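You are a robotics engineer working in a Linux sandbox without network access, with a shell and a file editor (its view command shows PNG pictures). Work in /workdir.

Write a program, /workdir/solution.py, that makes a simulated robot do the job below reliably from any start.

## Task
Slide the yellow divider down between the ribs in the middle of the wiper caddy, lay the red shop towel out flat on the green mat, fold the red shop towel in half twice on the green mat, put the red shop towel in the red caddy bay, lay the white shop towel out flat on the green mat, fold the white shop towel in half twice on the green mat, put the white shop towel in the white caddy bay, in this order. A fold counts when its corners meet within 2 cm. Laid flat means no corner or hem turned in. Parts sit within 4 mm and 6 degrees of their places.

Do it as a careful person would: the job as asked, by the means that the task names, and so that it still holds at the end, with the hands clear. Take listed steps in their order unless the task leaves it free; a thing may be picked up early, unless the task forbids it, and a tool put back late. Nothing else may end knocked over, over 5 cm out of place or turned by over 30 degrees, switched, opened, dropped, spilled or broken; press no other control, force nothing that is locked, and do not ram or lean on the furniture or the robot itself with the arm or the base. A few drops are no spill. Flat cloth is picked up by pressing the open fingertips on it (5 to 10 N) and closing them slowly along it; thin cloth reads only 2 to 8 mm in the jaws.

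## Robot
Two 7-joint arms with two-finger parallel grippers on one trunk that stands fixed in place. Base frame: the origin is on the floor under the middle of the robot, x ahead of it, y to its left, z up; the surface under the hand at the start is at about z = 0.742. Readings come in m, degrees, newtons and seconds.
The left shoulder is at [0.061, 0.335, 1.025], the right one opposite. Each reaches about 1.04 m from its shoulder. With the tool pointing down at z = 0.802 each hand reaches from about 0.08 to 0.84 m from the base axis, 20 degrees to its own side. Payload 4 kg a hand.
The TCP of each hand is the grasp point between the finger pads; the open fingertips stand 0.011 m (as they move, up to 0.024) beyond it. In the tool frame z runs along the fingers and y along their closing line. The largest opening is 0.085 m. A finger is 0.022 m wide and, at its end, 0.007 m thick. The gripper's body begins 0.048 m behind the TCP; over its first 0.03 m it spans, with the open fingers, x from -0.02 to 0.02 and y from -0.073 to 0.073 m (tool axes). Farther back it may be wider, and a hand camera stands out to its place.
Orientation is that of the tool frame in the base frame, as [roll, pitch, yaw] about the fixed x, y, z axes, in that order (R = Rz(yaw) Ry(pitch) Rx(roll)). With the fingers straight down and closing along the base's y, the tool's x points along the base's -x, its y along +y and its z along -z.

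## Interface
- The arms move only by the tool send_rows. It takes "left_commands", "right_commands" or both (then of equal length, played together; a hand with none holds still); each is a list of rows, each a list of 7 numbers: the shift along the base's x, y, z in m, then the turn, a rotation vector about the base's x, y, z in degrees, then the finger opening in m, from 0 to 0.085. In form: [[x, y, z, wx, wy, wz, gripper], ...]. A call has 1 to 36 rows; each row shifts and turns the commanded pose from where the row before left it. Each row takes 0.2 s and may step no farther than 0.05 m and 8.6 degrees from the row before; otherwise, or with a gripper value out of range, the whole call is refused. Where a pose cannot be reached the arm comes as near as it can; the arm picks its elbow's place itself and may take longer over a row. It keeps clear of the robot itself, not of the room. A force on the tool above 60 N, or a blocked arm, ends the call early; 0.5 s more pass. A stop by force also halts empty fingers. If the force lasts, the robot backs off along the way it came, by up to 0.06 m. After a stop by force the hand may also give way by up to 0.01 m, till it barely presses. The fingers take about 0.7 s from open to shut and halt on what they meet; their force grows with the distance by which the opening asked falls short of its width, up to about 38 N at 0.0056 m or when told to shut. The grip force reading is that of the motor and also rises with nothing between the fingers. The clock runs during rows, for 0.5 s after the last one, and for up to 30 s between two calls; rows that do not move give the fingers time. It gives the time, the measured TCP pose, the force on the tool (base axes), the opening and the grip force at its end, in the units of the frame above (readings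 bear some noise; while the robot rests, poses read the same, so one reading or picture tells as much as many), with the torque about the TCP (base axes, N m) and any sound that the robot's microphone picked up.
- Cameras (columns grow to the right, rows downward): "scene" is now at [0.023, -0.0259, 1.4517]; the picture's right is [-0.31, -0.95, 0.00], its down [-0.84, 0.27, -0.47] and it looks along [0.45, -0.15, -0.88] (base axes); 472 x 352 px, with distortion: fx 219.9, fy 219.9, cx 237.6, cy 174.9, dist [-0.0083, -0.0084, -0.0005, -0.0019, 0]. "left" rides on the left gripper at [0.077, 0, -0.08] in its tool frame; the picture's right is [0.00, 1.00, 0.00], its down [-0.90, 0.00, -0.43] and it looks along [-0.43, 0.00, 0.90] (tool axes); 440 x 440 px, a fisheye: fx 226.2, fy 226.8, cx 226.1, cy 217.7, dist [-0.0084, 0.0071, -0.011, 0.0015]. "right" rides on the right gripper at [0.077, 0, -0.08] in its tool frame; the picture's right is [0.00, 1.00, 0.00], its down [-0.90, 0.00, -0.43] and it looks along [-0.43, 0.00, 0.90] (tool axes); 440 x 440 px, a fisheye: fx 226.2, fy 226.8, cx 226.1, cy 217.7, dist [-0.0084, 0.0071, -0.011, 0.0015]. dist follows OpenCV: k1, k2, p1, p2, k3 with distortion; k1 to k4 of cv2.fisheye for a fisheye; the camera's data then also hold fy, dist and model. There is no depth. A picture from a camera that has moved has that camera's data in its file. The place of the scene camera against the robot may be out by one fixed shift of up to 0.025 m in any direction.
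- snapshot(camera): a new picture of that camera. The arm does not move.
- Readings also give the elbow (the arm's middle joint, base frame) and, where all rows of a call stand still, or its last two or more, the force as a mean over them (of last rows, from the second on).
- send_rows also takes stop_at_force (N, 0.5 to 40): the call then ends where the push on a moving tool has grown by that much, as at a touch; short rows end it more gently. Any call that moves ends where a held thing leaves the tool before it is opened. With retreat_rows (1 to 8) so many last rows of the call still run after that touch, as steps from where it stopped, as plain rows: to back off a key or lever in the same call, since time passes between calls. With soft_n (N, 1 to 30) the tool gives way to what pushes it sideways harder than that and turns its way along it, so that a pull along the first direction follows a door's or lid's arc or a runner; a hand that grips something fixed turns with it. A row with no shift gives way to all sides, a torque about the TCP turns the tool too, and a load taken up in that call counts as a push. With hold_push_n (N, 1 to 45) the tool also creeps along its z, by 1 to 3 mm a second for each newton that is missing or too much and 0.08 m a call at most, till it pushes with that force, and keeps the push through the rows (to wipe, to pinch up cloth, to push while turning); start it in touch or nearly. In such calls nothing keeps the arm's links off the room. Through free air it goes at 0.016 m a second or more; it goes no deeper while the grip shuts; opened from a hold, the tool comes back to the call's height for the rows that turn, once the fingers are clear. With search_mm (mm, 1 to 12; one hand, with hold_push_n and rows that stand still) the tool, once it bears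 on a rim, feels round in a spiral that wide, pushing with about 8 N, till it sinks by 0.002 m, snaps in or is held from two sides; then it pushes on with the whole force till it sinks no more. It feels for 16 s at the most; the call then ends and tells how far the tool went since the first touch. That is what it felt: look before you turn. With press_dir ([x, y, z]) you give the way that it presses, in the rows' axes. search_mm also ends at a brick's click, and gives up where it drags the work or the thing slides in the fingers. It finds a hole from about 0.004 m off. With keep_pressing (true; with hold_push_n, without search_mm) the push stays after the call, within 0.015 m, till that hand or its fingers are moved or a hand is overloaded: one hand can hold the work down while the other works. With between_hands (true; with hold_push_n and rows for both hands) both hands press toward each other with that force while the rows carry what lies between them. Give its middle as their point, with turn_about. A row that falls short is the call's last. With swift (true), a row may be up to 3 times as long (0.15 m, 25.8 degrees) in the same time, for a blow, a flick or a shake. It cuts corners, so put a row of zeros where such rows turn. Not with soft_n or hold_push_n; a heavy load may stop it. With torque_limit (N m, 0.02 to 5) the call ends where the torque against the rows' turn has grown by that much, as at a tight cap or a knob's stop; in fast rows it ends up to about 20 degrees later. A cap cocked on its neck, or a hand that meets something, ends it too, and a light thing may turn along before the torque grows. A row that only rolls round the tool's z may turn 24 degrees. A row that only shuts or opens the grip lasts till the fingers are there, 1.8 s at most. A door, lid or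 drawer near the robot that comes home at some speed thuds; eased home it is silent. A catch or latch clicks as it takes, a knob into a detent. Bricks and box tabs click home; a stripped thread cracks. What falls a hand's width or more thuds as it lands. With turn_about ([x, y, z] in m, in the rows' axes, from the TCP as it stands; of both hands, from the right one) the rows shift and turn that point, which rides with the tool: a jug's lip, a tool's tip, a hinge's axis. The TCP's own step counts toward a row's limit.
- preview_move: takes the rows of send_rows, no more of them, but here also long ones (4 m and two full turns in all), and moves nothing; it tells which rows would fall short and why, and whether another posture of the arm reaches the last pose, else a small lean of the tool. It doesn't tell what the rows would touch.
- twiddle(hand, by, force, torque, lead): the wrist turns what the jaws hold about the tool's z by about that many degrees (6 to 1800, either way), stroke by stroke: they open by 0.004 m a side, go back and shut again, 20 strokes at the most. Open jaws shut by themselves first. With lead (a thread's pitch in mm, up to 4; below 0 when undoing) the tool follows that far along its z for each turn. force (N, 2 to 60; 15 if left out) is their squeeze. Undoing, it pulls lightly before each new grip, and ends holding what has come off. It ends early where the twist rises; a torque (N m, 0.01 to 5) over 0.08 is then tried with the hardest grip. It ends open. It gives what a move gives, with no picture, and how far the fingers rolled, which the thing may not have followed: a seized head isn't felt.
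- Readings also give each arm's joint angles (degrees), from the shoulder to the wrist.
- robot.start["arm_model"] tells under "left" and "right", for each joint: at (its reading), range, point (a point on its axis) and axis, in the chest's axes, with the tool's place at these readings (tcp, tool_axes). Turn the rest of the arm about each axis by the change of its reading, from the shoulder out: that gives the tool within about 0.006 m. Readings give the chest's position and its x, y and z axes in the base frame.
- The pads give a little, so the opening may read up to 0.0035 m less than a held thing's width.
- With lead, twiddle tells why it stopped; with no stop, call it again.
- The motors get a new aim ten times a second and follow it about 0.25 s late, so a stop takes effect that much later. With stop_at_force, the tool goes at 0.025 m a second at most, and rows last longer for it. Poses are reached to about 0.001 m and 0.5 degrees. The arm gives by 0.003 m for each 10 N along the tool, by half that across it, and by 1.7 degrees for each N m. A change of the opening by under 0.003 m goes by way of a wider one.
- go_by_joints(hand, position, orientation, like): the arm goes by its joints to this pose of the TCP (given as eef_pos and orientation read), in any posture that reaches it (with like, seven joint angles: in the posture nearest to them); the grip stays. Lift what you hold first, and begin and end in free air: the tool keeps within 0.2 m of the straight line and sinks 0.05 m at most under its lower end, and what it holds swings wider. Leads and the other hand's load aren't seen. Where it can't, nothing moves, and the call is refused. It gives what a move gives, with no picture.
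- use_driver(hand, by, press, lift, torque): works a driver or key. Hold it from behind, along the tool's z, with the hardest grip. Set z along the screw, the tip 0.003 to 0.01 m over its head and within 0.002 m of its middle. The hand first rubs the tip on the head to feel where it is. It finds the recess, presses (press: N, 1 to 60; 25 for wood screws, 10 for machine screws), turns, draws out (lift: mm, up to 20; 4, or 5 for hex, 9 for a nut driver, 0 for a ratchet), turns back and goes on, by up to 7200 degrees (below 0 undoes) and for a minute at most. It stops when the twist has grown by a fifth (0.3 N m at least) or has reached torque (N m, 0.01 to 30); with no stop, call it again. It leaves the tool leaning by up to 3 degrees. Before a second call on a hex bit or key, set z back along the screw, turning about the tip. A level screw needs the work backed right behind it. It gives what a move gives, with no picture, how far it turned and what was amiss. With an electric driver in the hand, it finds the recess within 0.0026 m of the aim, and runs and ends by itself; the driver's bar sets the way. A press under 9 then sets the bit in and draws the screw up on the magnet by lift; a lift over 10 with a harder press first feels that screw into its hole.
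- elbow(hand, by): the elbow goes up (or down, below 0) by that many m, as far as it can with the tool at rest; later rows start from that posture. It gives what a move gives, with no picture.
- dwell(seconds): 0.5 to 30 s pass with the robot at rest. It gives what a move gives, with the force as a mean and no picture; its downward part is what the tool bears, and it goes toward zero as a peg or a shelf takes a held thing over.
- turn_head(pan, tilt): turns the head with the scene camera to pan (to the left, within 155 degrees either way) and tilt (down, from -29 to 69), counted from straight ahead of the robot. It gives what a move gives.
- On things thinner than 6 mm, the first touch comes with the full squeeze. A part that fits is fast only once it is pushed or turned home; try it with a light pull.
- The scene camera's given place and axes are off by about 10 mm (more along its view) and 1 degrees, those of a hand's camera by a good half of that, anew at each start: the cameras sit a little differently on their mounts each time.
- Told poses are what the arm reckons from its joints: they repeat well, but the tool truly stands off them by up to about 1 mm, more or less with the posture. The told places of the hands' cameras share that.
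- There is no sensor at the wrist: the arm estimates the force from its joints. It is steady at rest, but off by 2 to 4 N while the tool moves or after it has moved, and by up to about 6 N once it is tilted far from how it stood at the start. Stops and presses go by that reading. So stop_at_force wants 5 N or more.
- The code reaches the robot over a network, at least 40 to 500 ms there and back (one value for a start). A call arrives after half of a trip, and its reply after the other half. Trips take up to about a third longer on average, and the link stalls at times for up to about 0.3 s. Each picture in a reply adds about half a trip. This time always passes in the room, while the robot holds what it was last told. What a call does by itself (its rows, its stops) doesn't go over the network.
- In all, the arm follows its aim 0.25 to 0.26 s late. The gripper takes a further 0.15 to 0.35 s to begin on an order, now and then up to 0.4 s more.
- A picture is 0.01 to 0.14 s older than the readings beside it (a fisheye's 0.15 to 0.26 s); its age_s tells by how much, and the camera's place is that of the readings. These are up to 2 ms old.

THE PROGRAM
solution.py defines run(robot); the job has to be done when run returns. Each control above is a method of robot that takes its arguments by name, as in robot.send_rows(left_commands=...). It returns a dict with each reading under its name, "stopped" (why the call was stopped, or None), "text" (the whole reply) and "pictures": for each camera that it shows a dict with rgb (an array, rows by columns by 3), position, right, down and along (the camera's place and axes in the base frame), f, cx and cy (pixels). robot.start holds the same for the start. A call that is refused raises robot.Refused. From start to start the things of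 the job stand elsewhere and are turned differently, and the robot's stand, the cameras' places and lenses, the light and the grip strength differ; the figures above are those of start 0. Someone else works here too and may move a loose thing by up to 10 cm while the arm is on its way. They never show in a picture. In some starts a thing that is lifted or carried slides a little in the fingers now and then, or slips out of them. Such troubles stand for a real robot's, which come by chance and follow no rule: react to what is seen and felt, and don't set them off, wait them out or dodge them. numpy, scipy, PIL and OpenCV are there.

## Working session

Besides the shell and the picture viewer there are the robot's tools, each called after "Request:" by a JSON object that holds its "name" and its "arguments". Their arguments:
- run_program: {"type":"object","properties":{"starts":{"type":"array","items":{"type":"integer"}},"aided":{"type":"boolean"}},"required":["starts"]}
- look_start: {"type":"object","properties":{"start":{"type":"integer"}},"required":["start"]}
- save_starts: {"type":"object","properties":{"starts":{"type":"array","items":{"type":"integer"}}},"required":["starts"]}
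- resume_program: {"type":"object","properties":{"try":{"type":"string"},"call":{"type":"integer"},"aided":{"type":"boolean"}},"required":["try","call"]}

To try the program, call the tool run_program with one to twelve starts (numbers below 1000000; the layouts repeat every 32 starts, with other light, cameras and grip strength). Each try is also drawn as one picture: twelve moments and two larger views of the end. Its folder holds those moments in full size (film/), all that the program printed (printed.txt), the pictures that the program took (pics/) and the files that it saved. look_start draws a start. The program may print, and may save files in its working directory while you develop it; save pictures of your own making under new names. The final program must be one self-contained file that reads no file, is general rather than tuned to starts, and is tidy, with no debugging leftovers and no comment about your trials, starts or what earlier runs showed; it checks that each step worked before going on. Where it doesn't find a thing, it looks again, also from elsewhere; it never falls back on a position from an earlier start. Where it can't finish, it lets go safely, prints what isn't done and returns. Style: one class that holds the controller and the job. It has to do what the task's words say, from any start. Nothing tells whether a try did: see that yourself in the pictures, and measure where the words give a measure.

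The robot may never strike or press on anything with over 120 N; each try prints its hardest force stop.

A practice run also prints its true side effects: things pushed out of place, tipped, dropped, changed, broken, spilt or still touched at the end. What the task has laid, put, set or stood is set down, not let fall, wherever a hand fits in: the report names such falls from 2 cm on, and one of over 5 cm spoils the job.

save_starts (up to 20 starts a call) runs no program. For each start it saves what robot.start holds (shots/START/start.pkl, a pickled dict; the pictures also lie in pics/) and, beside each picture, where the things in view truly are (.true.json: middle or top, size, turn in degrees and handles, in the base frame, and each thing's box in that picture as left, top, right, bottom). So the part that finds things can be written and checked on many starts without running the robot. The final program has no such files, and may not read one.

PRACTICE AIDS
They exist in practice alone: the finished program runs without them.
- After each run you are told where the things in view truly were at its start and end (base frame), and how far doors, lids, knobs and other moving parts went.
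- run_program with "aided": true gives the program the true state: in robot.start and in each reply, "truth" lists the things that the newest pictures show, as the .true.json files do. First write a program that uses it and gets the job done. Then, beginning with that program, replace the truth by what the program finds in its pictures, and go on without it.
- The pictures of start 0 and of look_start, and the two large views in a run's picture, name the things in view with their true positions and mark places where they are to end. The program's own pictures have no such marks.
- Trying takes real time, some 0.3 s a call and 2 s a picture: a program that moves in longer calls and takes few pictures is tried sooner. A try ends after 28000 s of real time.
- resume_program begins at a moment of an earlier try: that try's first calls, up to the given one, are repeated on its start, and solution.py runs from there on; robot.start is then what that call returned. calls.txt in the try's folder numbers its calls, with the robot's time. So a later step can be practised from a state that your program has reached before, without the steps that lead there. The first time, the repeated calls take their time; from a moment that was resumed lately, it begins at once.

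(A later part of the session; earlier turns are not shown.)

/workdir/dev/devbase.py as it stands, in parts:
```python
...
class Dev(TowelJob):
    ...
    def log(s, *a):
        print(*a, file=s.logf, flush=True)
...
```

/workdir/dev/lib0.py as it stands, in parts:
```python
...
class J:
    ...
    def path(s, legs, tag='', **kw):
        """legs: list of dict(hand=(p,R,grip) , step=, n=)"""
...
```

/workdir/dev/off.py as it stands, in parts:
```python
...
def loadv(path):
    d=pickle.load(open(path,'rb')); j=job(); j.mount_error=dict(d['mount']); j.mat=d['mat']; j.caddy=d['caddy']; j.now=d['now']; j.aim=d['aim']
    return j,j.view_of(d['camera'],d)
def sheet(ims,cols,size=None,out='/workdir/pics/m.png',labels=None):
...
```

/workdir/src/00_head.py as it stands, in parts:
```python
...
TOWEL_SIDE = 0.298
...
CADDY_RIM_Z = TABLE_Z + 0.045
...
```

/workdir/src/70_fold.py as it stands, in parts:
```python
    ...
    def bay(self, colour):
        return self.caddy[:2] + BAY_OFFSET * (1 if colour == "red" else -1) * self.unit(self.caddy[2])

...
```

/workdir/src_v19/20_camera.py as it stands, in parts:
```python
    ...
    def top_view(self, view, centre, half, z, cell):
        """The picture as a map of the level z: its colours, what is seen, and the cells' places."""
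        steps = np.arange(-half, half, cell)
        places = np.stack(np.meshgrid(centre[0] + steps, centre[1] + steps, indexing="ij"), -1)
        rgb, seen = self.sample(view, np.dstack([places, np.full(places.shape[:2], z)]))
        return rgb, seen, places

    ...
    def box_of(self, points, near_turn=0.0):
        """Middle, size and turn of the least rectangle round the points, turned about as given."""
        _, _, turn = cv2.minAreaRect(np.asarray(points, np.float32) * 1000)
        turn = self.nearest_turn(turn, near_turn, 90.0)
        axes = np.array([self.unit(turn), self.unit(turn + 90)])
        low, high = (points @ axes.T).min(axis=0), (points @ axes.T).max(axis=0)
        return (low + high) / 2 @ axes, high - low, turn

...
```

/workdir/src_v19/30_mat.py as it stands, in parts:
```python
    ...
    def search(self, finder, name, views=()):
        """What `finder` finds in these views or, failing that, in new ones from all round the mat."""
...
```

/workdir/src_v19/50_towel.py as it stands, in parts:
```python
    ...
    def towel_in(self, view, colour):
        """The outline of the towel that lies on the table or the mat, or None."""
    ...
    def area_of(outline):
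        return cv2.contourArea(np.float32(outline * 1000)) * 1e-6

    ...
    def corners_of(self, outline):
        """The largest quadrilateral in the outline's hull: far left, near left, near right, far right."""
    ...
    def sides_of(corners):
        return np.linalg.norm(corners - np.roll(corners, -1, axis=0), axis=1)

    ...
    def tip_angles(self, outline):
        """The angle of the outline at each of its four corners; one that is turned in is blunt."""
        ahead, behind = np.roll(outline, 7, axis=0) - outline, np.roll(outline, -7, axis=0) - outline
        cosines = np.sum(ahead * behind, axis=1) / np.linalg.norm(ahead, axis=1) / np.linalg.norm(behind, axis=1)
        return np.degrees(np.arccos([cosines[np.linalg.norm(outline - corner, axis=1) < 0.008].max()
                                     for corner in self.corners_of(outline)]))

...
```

```bash
cd /workdir && cat > dev/t1.py <<'EOF'
import sys,os; sys.path.insert(0,'/workdir/dev')
from off import *
import re
rows=[]
for b in sys.argv[1:]:
  for d in sorted(glob.glob('runs/%s_*'%b)):
    if not os.path.exists(d+'/log.txt'): continue
    for l in open(d+'/log.txt'):
        m=re.match(r'\[(\d+)\] shoot (\w+) look',l)
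        if m: n=m
        m=re.match(r'\s+TRUTH seen (\w+)',l)
        if m: c=m.group(1)
        if 'PHASE F1' in l:
            j,v=loadv(glob.glob(d+'/v%04d_*look*.pkl'%int(n.group(1)))[0])
            a=np.array(v['truth'][c+' shop towel']['own_corners'])
            xs,ys=[np.array(re.search(k+r' \[(.*?)\]',l).group(1).split(),float) for k in 'xy']; a=a.mean(axis=0)[:2]+np.c_[xs,ys]/1000
            o=j.towel_in(v,c)
            if o is None: print(d,'none'); continue
            mid,size,turn=j.box_of(o,0.0)
            cs=j.corners_of(o)
            rows.append([d[5:],c[0],int(l.split()[3]),size,j.sides_of(cs),j.area_of(o)*2/TOWEL_SIDE**2,(a[1]-a[0])*1000,(a[2]-a[3])*1000,j.tip_angles(o),None])
        if 'PHASE F2' in l and rows and rows[-1][0]==d[5:]: rows[-1][-1]=l.split()[3]
for r in sorted(rows,key=lambda r:(r[1],r[2])):
    print(r[0],r[1],r[2],'F2',r[-1],'box',(r[3]*1000).round().astype(int),'sides',(r[4]*1000).round().astype(int),'A %.2f'%r[5],'R',r[6].round().astype(int),'L',r[7].round().astype(int),r[8].round().astype(int))
EOF
python3 dev/t1.py 091 092 094 095 096 097
```

```text
097_start1 r 4 F2 12 box [154 308] sides [144 292 145 296] A 0.99 R [-2 -1] L [-2 -2] [109 103 111  88]
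091_start1 r 5 F2 20 box [154 309] sides [148 294 146 302] A 0.99 R [3 0] L [ 5 -2] [104  90 110  87]
094_start1 r 5 F2 39 box [153 310] sides [129 293 149 302] A 0.98 R [1 0] L [2 3] [116 100 101  94]
094_start10 r 5 F2 66 box [153 315] sides [136 296 148 296] A 0.99 R [ 4 -2] L [ 1 -5] [128  95 105  89]
094_start7 r 5 F2 23 box [152 313] sides [139 296 148 289] A 0.99 R [ 4 -1] L [ 4 -3] [159  95 105  92]
095_start0 r 5 F2 14 box [155 309] sides [148 298 147 298] A 0.99 R [0 2] L [ 5 -2] [102  91 102  90]
095_start17 r 5 F2 18 box [154 308] sides [149 301 146 298] A 0.98 R [4 3] L [ 4 -2] [102  84  98  88]
097_start0 r 5 F2 19 box [154 309] sides [147 298 146 302] A 0.99 R [ 4 -2] L [ 4 -3] [ 99  95 107  90]
091_start15 r 6 F2 21 box [154 311] sides [144 298 148 292] A 0.99 R [1 3] L [ 6 -2] [136  91 100  90]
095_start7 r 6 F2 17 box [154 316] sides [141 299 148 288] A 1.00 R [5 0] L [ 0 -6] [155  95 100  83]
096_start7 r 7 F2 12 box [154 311] sides [141 300 149 292] A 0.98 R [3 2] L [ 7 -1] [135  95  99  89]
097_start7 r 7 F2 66 box [150 306] sides [137 299 128 292] A 0.96 R [-4  5] L [-1 -4] [125  97 103 110]
092_start1 r 8 F2 18 box [156 307] sides [147 294 147 290] A 0.99 R [0 2] L [ 8 -1] [128  95 105  93]
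095_start1 r 8 F2 31 box [154 317] sides [132 292 147 304] A 0.99 R [ 4 -4] L [-3 -7] [107 106 109  91]
096_start1 r 8 F2 16 box [154 313] sides [138 296 148 286] A 0.99 R [ 4 -4] L [ 0 -5] [159  99 116  89]
096_start17 r 8 F2 20 box [153 314] sides [142 298 149 287] A 0.99 R [8 1] L [ 0 -5] [157  93  99  87]
092_start1 r 9 F2 None box [300 302] sides [292 290 285 292] A 1.86 R [1 2] L [ 9 -1] [ 92  93 107 108]
096_start0 r 9 F2 20 box [153 314] sides [143 297 148 287] A 0.99 R [6 0] L [ 6 -6] [154  90 106  88]
096_start23 r 9 F2 14 box [153 313] sides [148 297 148 300] A 1.00 R [ 6 -2] L [ 2 -9] [102  94 109  85]
091_start21 r 10 F2 None box [153 314] sides [148 302 148 301] A 0.99 R [0 1] L [4 2] [ 93  98  99 102]
094_start17 r 10 F2 54 box [153 307] sides [149 296 146 296] A 0.99 R [ 9 -5] L [ 4 -5] [101  94 112  99]
091_start23 r 12 F2 18 box [155 309] sides [136 289 151 293] A 0.99 R [  3 -10] L [-2 -3] [147 108 125  90]
091_start7 r 12 F2 17 box [149 308] sides [144 296 142 282] A 0.97 R [12 -4] L [ 4 -9] [153  94 124 105]
091_start0 r 13 F2 17 box [153 308] sides [146 298 148 295] A 0.99 R [1 5] L [13  0] [129  96 100  92]
094_start15 r 13 F2 200 box [154 308] sides [145 298 146 290] A 0.98 R [0 4] L [12  1] [151  92 101  91]
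095_start15 r 13 F2 166 box [151 311] sides [146 298 146 304] A 0.98 R [2 7] L [12  6] [ 98 113 103  84]
097_start23 r 15 F2 19 box [154 312] sides [145 296 147 287] A 0.99 R [-1 -3] L [13 -7] [159  90 108  95]
097_start27 r 27 F2 32 box [155 311] sides [147 298 144 298] A 0.99 R [-2 -3] L [ 15 -22] [104  89 102  86]
096_start15 r 31 F2 29 box [152 315] sides [143 299 149 286] A 0.99 R [ 8 -2] L [ 20 -22] [158  91 100  87]
097_start17 r 34 F2 28 box [153 314] sides [145 296 148 293] A 0.99 R [10 -3] L [ 22 -26] [137  92 111  84]
094_start9 w 3 F2 52 box [151 311] sides [147 295 145 303] A 0.98 R [1 2] L [ 1 -2] [ 91 102 112  93]
095_start16 w 3 F2 20 box [154 313] sides [148 293 147 303] A 1.00 R [-1  3] L [-1 -2] [ 89 105 113  99]
091_start5 w 4 F2 20 box [152 312] sides [146 295 147 304] A 0.99 R [2 4] L [-1  4] [ 90  98 114  96]
095_start14 w 4 F2 29 box [152 309] sides [147 295 145 299] A 0.98 R [0 2] L [-1 -4] [ 95 107 109  97]
095_start3 w 4 F2 23 box [154 314] sides [148 298 149 301] A 1.00 R [3 2] L [ 1 -3] [ 94 100 106  91]
095_start5 w 4 F2 30 box [152 314] sides [148 295 146 304] A 0.99 R [0 3] L [ 3 -3] [ 92 102 114  98]
096_start16 w 4 F2 21 box [153 316] sides [148 298 146 300] A 0.99 R [2 3] L [ 2 -2] [ 91 105 106 103]
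097_start14 w 4 F2 175 box [152 312] sides [147 294 145 302] A 0.99 R [-2 -1] L [-1 -4] [ 92 107 110  98]
097_start16 w 4 F2 21 box [152 312] sides [147 293 145 302] A 0.99 R [-3  0] L [ 3 -2] [ 91 107 111 103]
097_start5 w 5 F2 22 box [153 311] sides [148 294 147 299] A 0.99 R [-2 -4] L [-2 -4] [ 94 118  93 102]
094_start2 w 6 F2 26 box [152 310] sides [148 295 146 303] A 0.98 R [-2  1] L [-1 -5] [ 94  98 104  88]
094_start5 w 6 F2 26 box [152 316] sides [146 296 148 305] A 0.99 R [3 5] L [ 2 -4] [ 90  99 109  96]
095_start13 w 6 F2 69 box [153 313] sides [146 295 149 301] A 0.99 R [4 6] L [0 2] [ 89 101 102  96]
096_start5 w 6 F2 28 box [154 314] sides [148 298 148 301] A 1.00 R [3 3] L [ 2 -6] [ 93  99 105 100]
097_start2 w 7 F2 22 box [153 314] sides [148 295 145 299] A 0.99 R [0 1] L [ 3 -6] [ 94 104 115 103]
095_start9 w 8 F2 84 box [152 315] sides [147 297 148 303] A 0.99 R [2 8] L [2 0] [ 86  96 103  93]
096_start2 w 8 F2 24 box [153 313] sides [147 297 147 303] A 0.99 R [-3 -7] L [-1 -2] [ 91 103  96  99]
091_start9 w 11 F2 190 box [151 317] sides [148 295 149 306] A 0.99 R [ 4 10] L [5 3] [ 85 106 108  91]
094_start3 w 13 F2 79 box [150 319] sides [144 295 148 305] A 0.98 R [2 9] L [13  3] [ 78 105 112  92]
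096_start14 w 13 F2 16 box [154 311] sides [148 295 144 301] A 0.99 R [-5 -6] L [-2 -3] [ 93 116 105 101]
094_start13 w 14 F2 31 box [151 315] sides [146 294 148 304] A 0.98 R [ 2 14] L [7 3] [ 89 102 114  92]
095_start2 w 15 F2 48 box [151 314] sides [146 293 145 310] A 0.98 R [ 0 15] L [8 2] [ 87  97 108  88]
091_start14 w 17 F2 240 box [152 317] sides [146 295 148 303] A 0.99 R [ 2 17] L [6 8] [ 90 130 103  99]
097_start9 w 22 F2 24 box [153 311] sides [147 295 146 299] A 0.99 R [14 16] L [-1 -3] [ 90 107 111 103]
097_start19 w 26 F2 168 box [154 314] sides [147 295 150 301] A 1.00 R [26 -1] L [ 2 -9] [ 85 103 107 105]
091_start3 w 34 F2 130 box [163 315] sides [148 297 162 301] A 1.03 R [ 32 -10] L [  1 -15] [ 92  94 101  99]
```

```bash
cd /workdir && cat > dev/bayv.py <<'EOF'
import sys,os; sys.path.insert(0,'/workdir/dev')
from off import *
import re
ims=[];lab=[]
for b in sys.argv[1:]:
  for d in sorted(glob.glob('runs/%s_*'%b)):
    if not os.path.exists(d+'/log.txt'): continue
    for l in open(d+'/log.txt'):
        m=re.match(r'\[(\d+)\] shoot (\w+) look',l)
        if m: n=m
        m=re.match(r'\s+TRUTH seen (\w+)',l)
        if m and m.group(1) in('red','white'): c=m.group(1)
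        if 'PHASE stowed' in l:
            j,v=loadv(glob.glob(d+'/v%04d_*look*.pkl'%int(n.group(1)))[0])
            rgb,seen,pl=j.top_view(v,j.bay(c),0.14,CADDY_RIM_Z,0.001)
            ims.append(rgb[::-1,::-1]); lab.append(d[5:]+' '+c+' '+l.split()[3])
sheet(ims,5,size=270,labels=lab)
EOF
python3 dev/bayv.py 091 092 096 097; cat src/20_camera.py src/30_mat.py; grep -n "def locate_caddy" -A45 src/4*.py
```

```text
    # ------------------------------------------------------------------ cameras

    def shoot(self, camera):
        return self.view_of(camera, self.robot.snapshot(camera=camera)["pictures"][camera])

    def view_of(self, camera, picture):
        """A picture with its camera's place, the pixels that show the room, and their tints."""
        view = dict(picture, camera=camera,
                    axes=np.array([picture["right"], picture["down"], picture["along"]], float))
        rgb = cv2.GaussianBlur(np.asarray(picture["rgb"], np.float32), (0, 0), 0.7)
        rows, columns = np.indices(rgb.shape[:2])
        free = np.ones(rgb.shape[:2], bool)
        if camera != "scene":
            aside, gap = np.abs(columns - picture["cx"]), self.gap(camera)
            free = (rows < 243) | ((aside < max(1300 * gap - 50, 600 * gap - 8)) & (rows < 345))
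            free |= (aside > 48 + 950 * gap) & (rows < 285)
            free &= np.hypot(columns - picture["cx"], rows - picture["cy"]) < 240
        free[:2], free[-2:], free[:, :2], free[:, -2:] = False, False, False, False
        view["image"], view["free"] = rgb, free
        view["table"] = self.table_colour(view)
        return view

    @staticmethod
    def tint(rgb):
        logs = np.log(np.maximum(rgb, 0.0) + 3.0)
        return logs[..., [0, 2]] - logs[..., [1]]

    def table_colour(self, view):
        """The table top's colour in this picture, the reference for all other colours."""
        rgb = view["image"][view["free"] & (view["image"][..., 1] > 50)]
        tints, centre = self.tint(rgb), TABLE_TINT
        for radius in (0.2, 0.12, 0.08):
            near = np.linalg.norm(tints - centre, axis=1) < radius
            if near.sum() < 200:
                return 130.0 * np.exp([centre[0], 0.0, centre[1]])
            centre = np.median(tints[near], axis=0)
        return np.median(rgb[near], axis=0)

    def placed(self, view, error=None):
        """The camera's place and axes, with the error of its mount taken out."""
        if error is None:
            error = self.mount_error.get(view["camera"], np.zeros(6))
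        return (view["position"] + error[:3] @ view["axes"],
                Rotation.from_rotvec(error[3:]).as_matrix() @ view["axes"])

    def project(self, view, points):
        position, axes = self.placed(view)
        x, y, z = np.moveaxis((np.asarray(points, float) - position) @ axes.T, -1, 0)
        k = view["dist"]
        if view["model"] == "fisheye":
            radius = np.hypot(x, y) + 1e-12
            angle = np.arctan2(radius, z)
            scale = angle * np.polyval([k[3], k[2], k[1], k[0], 1.0], angle ** 2) / radius
        else:
            z = np.maximum(z, 1e-6)
            scale = np.polyval([k[1], k[0], 1.0], np.minimum((x * x + y * y) / z ** 2, 2.5)) / z
        return np.stack([view["cx"] + view["f"] * x * scale, view["cy"] + view["fy"] * y * scale], -1)

    def rays(self, view, pixels, error=None):
        """The place of a hand's camera and the directions in which it sees these pixels."""
        position, axes = self.placed(view, error)
        offset = (np.asarray(pixels, float) - [view["cx"], view["cy"]]) / [view["f"], view["fy"]]
        radius = np.linalg.norm(offset, axis=-1, keepdims=True) + 1e-12
        angle, k = radius, view["dist"]
        for _ in range(5):
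            angle = radius / np.polyval([k[3], k[2], k[1], k[0], 1.0], angle ** 2)
        return position, np.concatenate([offset / radius * np.sin(angle), np.cos(angle)], -1) @ axes

    def on_level(self, view, pixels, z, error=None):
        position, directions = self.rays(view, pixels, error)
        return position[:2] + directions[..., :2] * (z - position[2]) / directions[..., 2:]

    @staticmethod
    def read(view, pixels):
        """Colours (over the table's) at a 2D array of pixels, and where they show the room."""
        u, v = np.moveaxis(pixels.astype(np.float32), -1, 0)
        rgb = cv2.remap(view["image"], u, v, cv2.INTER_LINEAR)
        seen = cv2.remap(view["free"].astype(np.uint8), u, v, cv2.INTER_NEAREST) > 0
        return rgb * (130.0 / view["table"]), seen

    def sample(self, view, points):
        return self.read(view, self.project(view, points))

    def top_view(self, view, centre, half, z, cell):
        """The picture as a map of the level z: its colours, what is seen, and the cells' places."""
        steps = np.arange(-half, half, cell)
        places = np.stack(np.meshgrid(centre[0] + steps, centre[1] + steps, indexing="ij"), -1)
        rgb, seen = self.sample(view, np.dstack([places, np.full(places.shape[:2], z)]))
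        return rgb, seen, places

    def mask_of(self, rgb, colour):
        tints = self.tint(rgb)
        nearest = np.argmin([np.linalg.norm(tints - tint, axis=-1) for _, tint in TINTS], axis=0)
        return np.array([name == colour for name, _ in TINTS])[nearest] & (rgb.max(axis=-1) > 40)

    @staticmethod
    def patches(mask, least=1):
        """The connected parts of a mask with their holes filled, the largest first."""
        contours, _ = cv2.findContours(mask.astype(np.uint8), cv2.RETR_EXTERNAL, cv2.CHAIN_APPROX_NONE)
        contours = sorted((c for c in contours if cv2.contourArea(c) >= least),
                          key=cv2.contourArea, reverse=True)
        return [cv2.drawContours(np.zeros(mask.shape, np.uint8), [c], -1, 1, -1) > 0 for c in contours]

    def box_of(self, points, near_turn=0.0):
        """Middle, size and turn of the least rectangle round the points, turned about as given."""
        _, _, turn = cv2.minAreaRect(np.asarray(points, np.float32) * 1000)
        turn = self.nearest_turn(turn, near_turn, 90.0)
        axes = np.array([self.unit(turn), self.unit(turn + 90)])
        low, high = (points @ axes.T).min(axis=0), (points @ axes.T).max(axis=0)
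        return (low + high) / 2 @ axes, high - low, turn

    def sharpen(self, view, pixels, across):
        """Moves pixels along `across` onto the edge there. Gives those that lie on a clear edge,
        and the colours beyond it."""
        across = across / (np.linalg.norm(across, axis=1, keepdims=True) + 1e-12)
        offsets = np.linspace(-4.0, 4.0, 33)
        rgb, seen = self.read(view, pixels[:, None] + offsets[:, None] * across[:, None])
        near, far = rgb[:, :4].mean(axis=1), rgb[:, -4:].mean(axis=1)
        contrast = np.linalg.norm(far - near, axis=1)
        clear = seen.all(axis=1) & (contrast > 25)
        share = np.einsum("ijk,ik->ij", rgb - near[:, None], far - near)[clear] / contrast[clear, None] ** 2
        crossing = [np.interp(0.5, np.maximum.accumulate(row), offsets) for row in share]
        return pixels[clear] + np.reshape(crossing, (-1, 1)) * across[clear], far[clear]

    def border(self, view, mask, every=1):
        """The pixels on the outer border of a mask of the picture, and the colours beyond them."""
        contours, _ = cv2.findContours(mask.astype(np.uint8), cv2.RETR_EXTERNAL, cv2.CHAIN_APPROX_NONE)
        pixels = [contour[::every, 0] for contour in contours if len(contour) > 12]
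        if not pixels:
            return np.zeros((0, 2)), np.zeros((0, 3))
        u, v = np.vstack(pixels).T
        down, right = np.gradient(cv2.GaussianBlur(mask.astype(np.float32), (0, 0), 2.0))
        return self.sharpen(view, np.stack([u, v], -1).astype(float), -np.stack([right[v, u], down[v, u]], -1))

    def coloured(self, view, colour):
        """The mask of the picture's pixels that have this colour."""
        return self.mask_of(view["image"] * (130.0 / view["table"]), colour) & view["free"]

    def outside_box(self, points, box, size):
        """How far level points lie outside a rectangle (x, y, turn); below 0 inside it."""
        axes = np.array([self.unit(box[2]), self.unit(box[2] + 90)])
        return (np.abs((points - box[:2]) @ axes.T) - np.asarray(size) / 2).max(axis=-1)

    def looking_at(self, hand, target, height, yaw=None):
        """The pose whose camera stands `height` above the mat's level, over the target."""
        yaw = 90.0 * SIDE[hand] if yaw is None else yaw
        at = np.asarray(target[:2]) + (0.077 - 0.03 * height) * self.unit(yaw)
        return self.reach(hand, [*at, MAT_Z + height - 0.08], yaw, OPEN, pivot=height - 0.08)

    def look(self, hand, pose):
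        self.fly(settle=2, **{hand: pose, OTHER[hand]: self.parking(OTHER[hand])})
        return self.shoot(hand)

    # ------------------------------------------------------------------ the mat

    def mat_in(self, view):
        """Middle and turn of the green patch that best matches the mat, or None."""
        cell = 0.005
        rgb, seen, places = self.top_view(view, (0.6, 0.0), 0.7, MAT_Z, cell)
        table = self.mask_of(rgb, "table") & seen
        for patch in self.patches(self.mask_of(rgb, "green") & seen, 0.4 * MAT_SIZE.prod() / cell ** 2):
            middle, size, turn = self.box_of(places[patch])
            rim = (cv2.dilate(patch.astype(np.uint8), np.ones((7, 7))) > 0) & ~patch & seen
            if np.abs(size - MAT_SIZE).max() < 0.05 and table[rim].mean() > 0.4:
                return np.r_[middle, turn]
        return None

    def find_mat(self):
        for camera in ("scene", "right", "left"):
            self.mat = self.mat_in(self.view_of(camera, self.robot.start["pictures"][camera]))
            if self.mat is not None:
                return
        for hand, y in itertools.product(("right", "left"), (0.1, -0.05, 0.3)):
            self.fly(**{hand: self.looking_at(hand, (0.52, y * SIDE[hand]), 0.42),
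                        OTHER[hand]: self.parking(OTHER[hand])})
            for camera in (hand, "scene"):
                self.mat = self.mat_in(self.shoot(camera))
                if self.mat is not None:
                    return
        raise RuntimeError("the green mat was not found")

    def on_mat(self, ahead, left):
        return self.mat[:2] + ahead * self.unit(self.mat[2]) + left * self.unit(self.mat[2] + 90)

    def search(self, finder, name, views=()):
        """What `finder` finds in these views or, failing that, in new ones from all round the mat."""
        for view in views:
            found = finder(view)
            if found is not None:
                return found
        for hand, ahead, aside, yaw in (("right", 0.05, 0.0, 0), ("right", 0.05, 0.3, 90),
                                        ("left", 0.05, 0.3, 90), ("right", 0.2, 0.1, 90),
                                        ("left", 0.2, 0.1, 90), ("left", -0.05, 0.0, 0)):
            pose = self.looking_at(hand, self.on_mat(ahead, aside * SIDE[hand]), 0.38, yaw * SIDE[hand])
            found = finder(self.look(hand, pose))
            if found is not None:
                return found
        raise RuntimeError(f"the {name} was not found")

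    def look_down_on(self, place, height, finder, name):
        """Looks from above at a thing thought to be there, and follows it if it is elsewhere."""
        for _ in range(3):
            hand = "right" if place[1] < self.mat[1] + 0.15 else "left"
            view = self.look(hand, self.looking_at(hand, place, height))
            found = self.search(finder, name, [view])
            seen_at = np.atleast_2d(found[0] if isinstance(found, tuple) else found)[:, :2].mean(axis=0)
            if np.linalg.norm(seen_at - place[:2]) < 0.17 * height:
                break
            place = seen_at
        return view, found

    def calibrate(self, hand):
        """Finds how the hand's camera sits on its mount, from several views of the mat's edges."""
        views = []
        for yaw, height, ahead, aside in ((0, 0.33, -0.03, 0.03), (170, 0.3, -0.02, 0.05),
                                          (130, 0.22, -0.1, 0.12), (90, 0.33, 0.0, 0.03)):
            pose = self.looking_at(hand, self.on_mat(ahead, aside * SIDE[hand]), height, yaw * SIDE[hand])
            views.append(self.look(hand, pose))
            if len(views) == 1 and self.mat_in(views[0]) is not None:
                self.mat = self.mat_in(views[0])
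        self.fit_mount(hand, views)
        self.survey += views

    def fit_mount(self, hand, views):
        edges = []
        for view in views:
            pixels, beyond = self.border(view, self.coloured(view, "green"), every=6)
            edges.append(pixels[self.mask_of(beyond, "table")])

        def off_edge(guess):
            points = [self.on_level(view, pixels, MAT_Z, guess[:6]) for view, pixels in zip(views, edges)]
            return self.outside_box(np.vstack(points), guess[6:9], guess[9:])

        guess = np.r_[self.mount_error[hand], self.mat, MAT_SIZE]
        for span in (0.04, 0.004):
            near = np.abs(off_edge(guess)) < span
            if near.sum() < 150:
                raise RuntimeError("too little of the mat's edge was seen")
            fit = least_squares(lambda x: 1000 * np.r_[off_edge(x)[near], 0.05 * x[:3], 0.03 * x[3:6],
                                                       3.0 * (x[9:] - MAT_SIZE)],
                                guess, loss="soft_l1", f_scale=0.4, x_scale="jac")
            guess = fit.x
        self.mount_error[hand], self.mat = guess[:6], guess[6:9]
src/41_divider.py:4:    def locate_caddy(self):
src/41_divider.py-5-        rough = self.search(self.caddy_in, "caddy", self.survey[::-1]) if self.caddy is None else self.caddy
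src/41_divider.py-6-        self.caddy = self.fit_caddy(*self.look_down_on(rough, 0.24, self.caddy_in, "caddy"))
src/41_divider.py-7-
src/41_divider.py-8-    def locate_divider(self):
src/41_divider.py-9-        rough = self.search(self.divider_in, "divider")
src/41_divider.py-10-        first, rough = self.look_down_on(rough[0], 0.25, self.divider_in, "divider")
src/41_divider.py-11-        aside = self.unit(self.nearest_turn(self.bearing(rough[1].as_matrix()[:, 0]) + 90, 180.0, 180))
src/41_divider.py-12-        second = self.look(first["camera"], self.looking_at(first["camera"], rough[0][:2] + 0.11 * aside, 0.25))
src/41_divider.py-13-        return self.divider_between([first, second], rough)
src/41_divider.py-14-
src/41_divider.py-15-    def holding(self, middle, yaw, tilt, offset, gap=0.0):
src/41_divider.py-16-        """The pose that holds a standing divider, leaning along it and off its middle by so much."""
src/41_divider.py-17-        height = middle[2] + DIVIDER_SIZE[2] / 2 - 0.009 + 0.00022 * tilt
src/41_divider.py-18-        return np.r_[middle[:2] + offset * self.unit(yaw), height, yaw, tilt * self.unit(yaw), gap]
src/41_divider.py-19-
src/41_divider.py-20-    def choose_hold(self, plate):
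src/41_divider.py-21-        """The hand, yaw, tilt and offset that reach both the divider and its slot. Where it is out
src/41_divider.py-22-        of reach head on, the jaws come at it a little askew and its loose rest turns along."""
src/41_divider.py-23-        slot = np.r_[self.caddy[:2], SEATED_Z]
src/41_divider.py-24-        tip = self.tipping(plate[1].as_matrix()[:, 2])
src/41_divider.py-25-        heading = self.bearing((tip.inv() * plate[1]).as_matrix()[:, 0])
src/41_divider.py-26-        choices = []
src/41_divider.py-27-        for hand, way, tilt, offset, askew in itertools.product(
src/41_divider.py-28-                HANDS, (90, 230), (0, 15, 30, 40, 47, 54), (0.0, 0.02, 0.035, 0.05), range(-24, 25, 3)):
src/41_divider.py-29-            yaw = self.nearest_turn(heading, way * SIDE[hand], 180) + askew
src/41_divider.py-30-            final = self.nearest_turn(self.caddy[2] + 90, yaw, 180)
src/41_divider.py-31-            cost = abs(askew) + 0.1 * tilt + 100 * offset + 2 * (hand == "left") + 3 * (abs(yaw) > 180) + 100 * (abs(final) > 285)
src/41_divider.py-32-            if not choices or cost < min(choices)[0]:
src/41_divider.py-33-                beyond = max(self.overreach(hand, self.turned(self.holding(plate[0], yaw, tilt, offset), tip, plate[0])),
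src/41_divider.py-34-                             self.overreach(hand, self.holding(slot, final, tilt, offset)))
src/41_divider.py-35-                choices.append((cost + 4000 * max(beyond - 0.006, 0.0) + 300 * beyond, hand, yaw, tilt, offset))
src/41_divider.py-36-        return min(choices)[1:]
src/41_divider.py-37-
src/41_divider.py-38-    def grip(self, hand, pose, width=DIVIDER_SIZE[1]):
src/41_divider.py-39-        """Shuts the jaws on the divider with their full force."""
src/41_divider.py-40-        for _ in range(3):
src/41_divider.py-41-            self.attempt({hand: self.altered(pose, gap=0.0), "rows": 3})
src/41_divider.py-42-            if -0.0035 < self.gap(hand) - width < 0.0015 and self.now[hand + "_grasp_force"] > 15:
src/41_divider.py-43-                return
src/41_divider.py-44-            self.let_go({hand: self.altered(pose, gap=width + 0.01), "rows": 2})
src/41_divider.py-45-        raise RuntimeError("the jaws did not close on the divider")
src/41_divider.py-46-
src/41_divider.py-47-    def come_over(self, hand, pose, plate):
src/41_divider.py-48-        """Brings the hand close over its pose on the divider; gives the plate as seen from there."""
src/41_divider.py-49-        over = self.altered(pose, by=np.r_[-0.012 * self.unit(self.bearing(pose[:2])), 0.045])
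```

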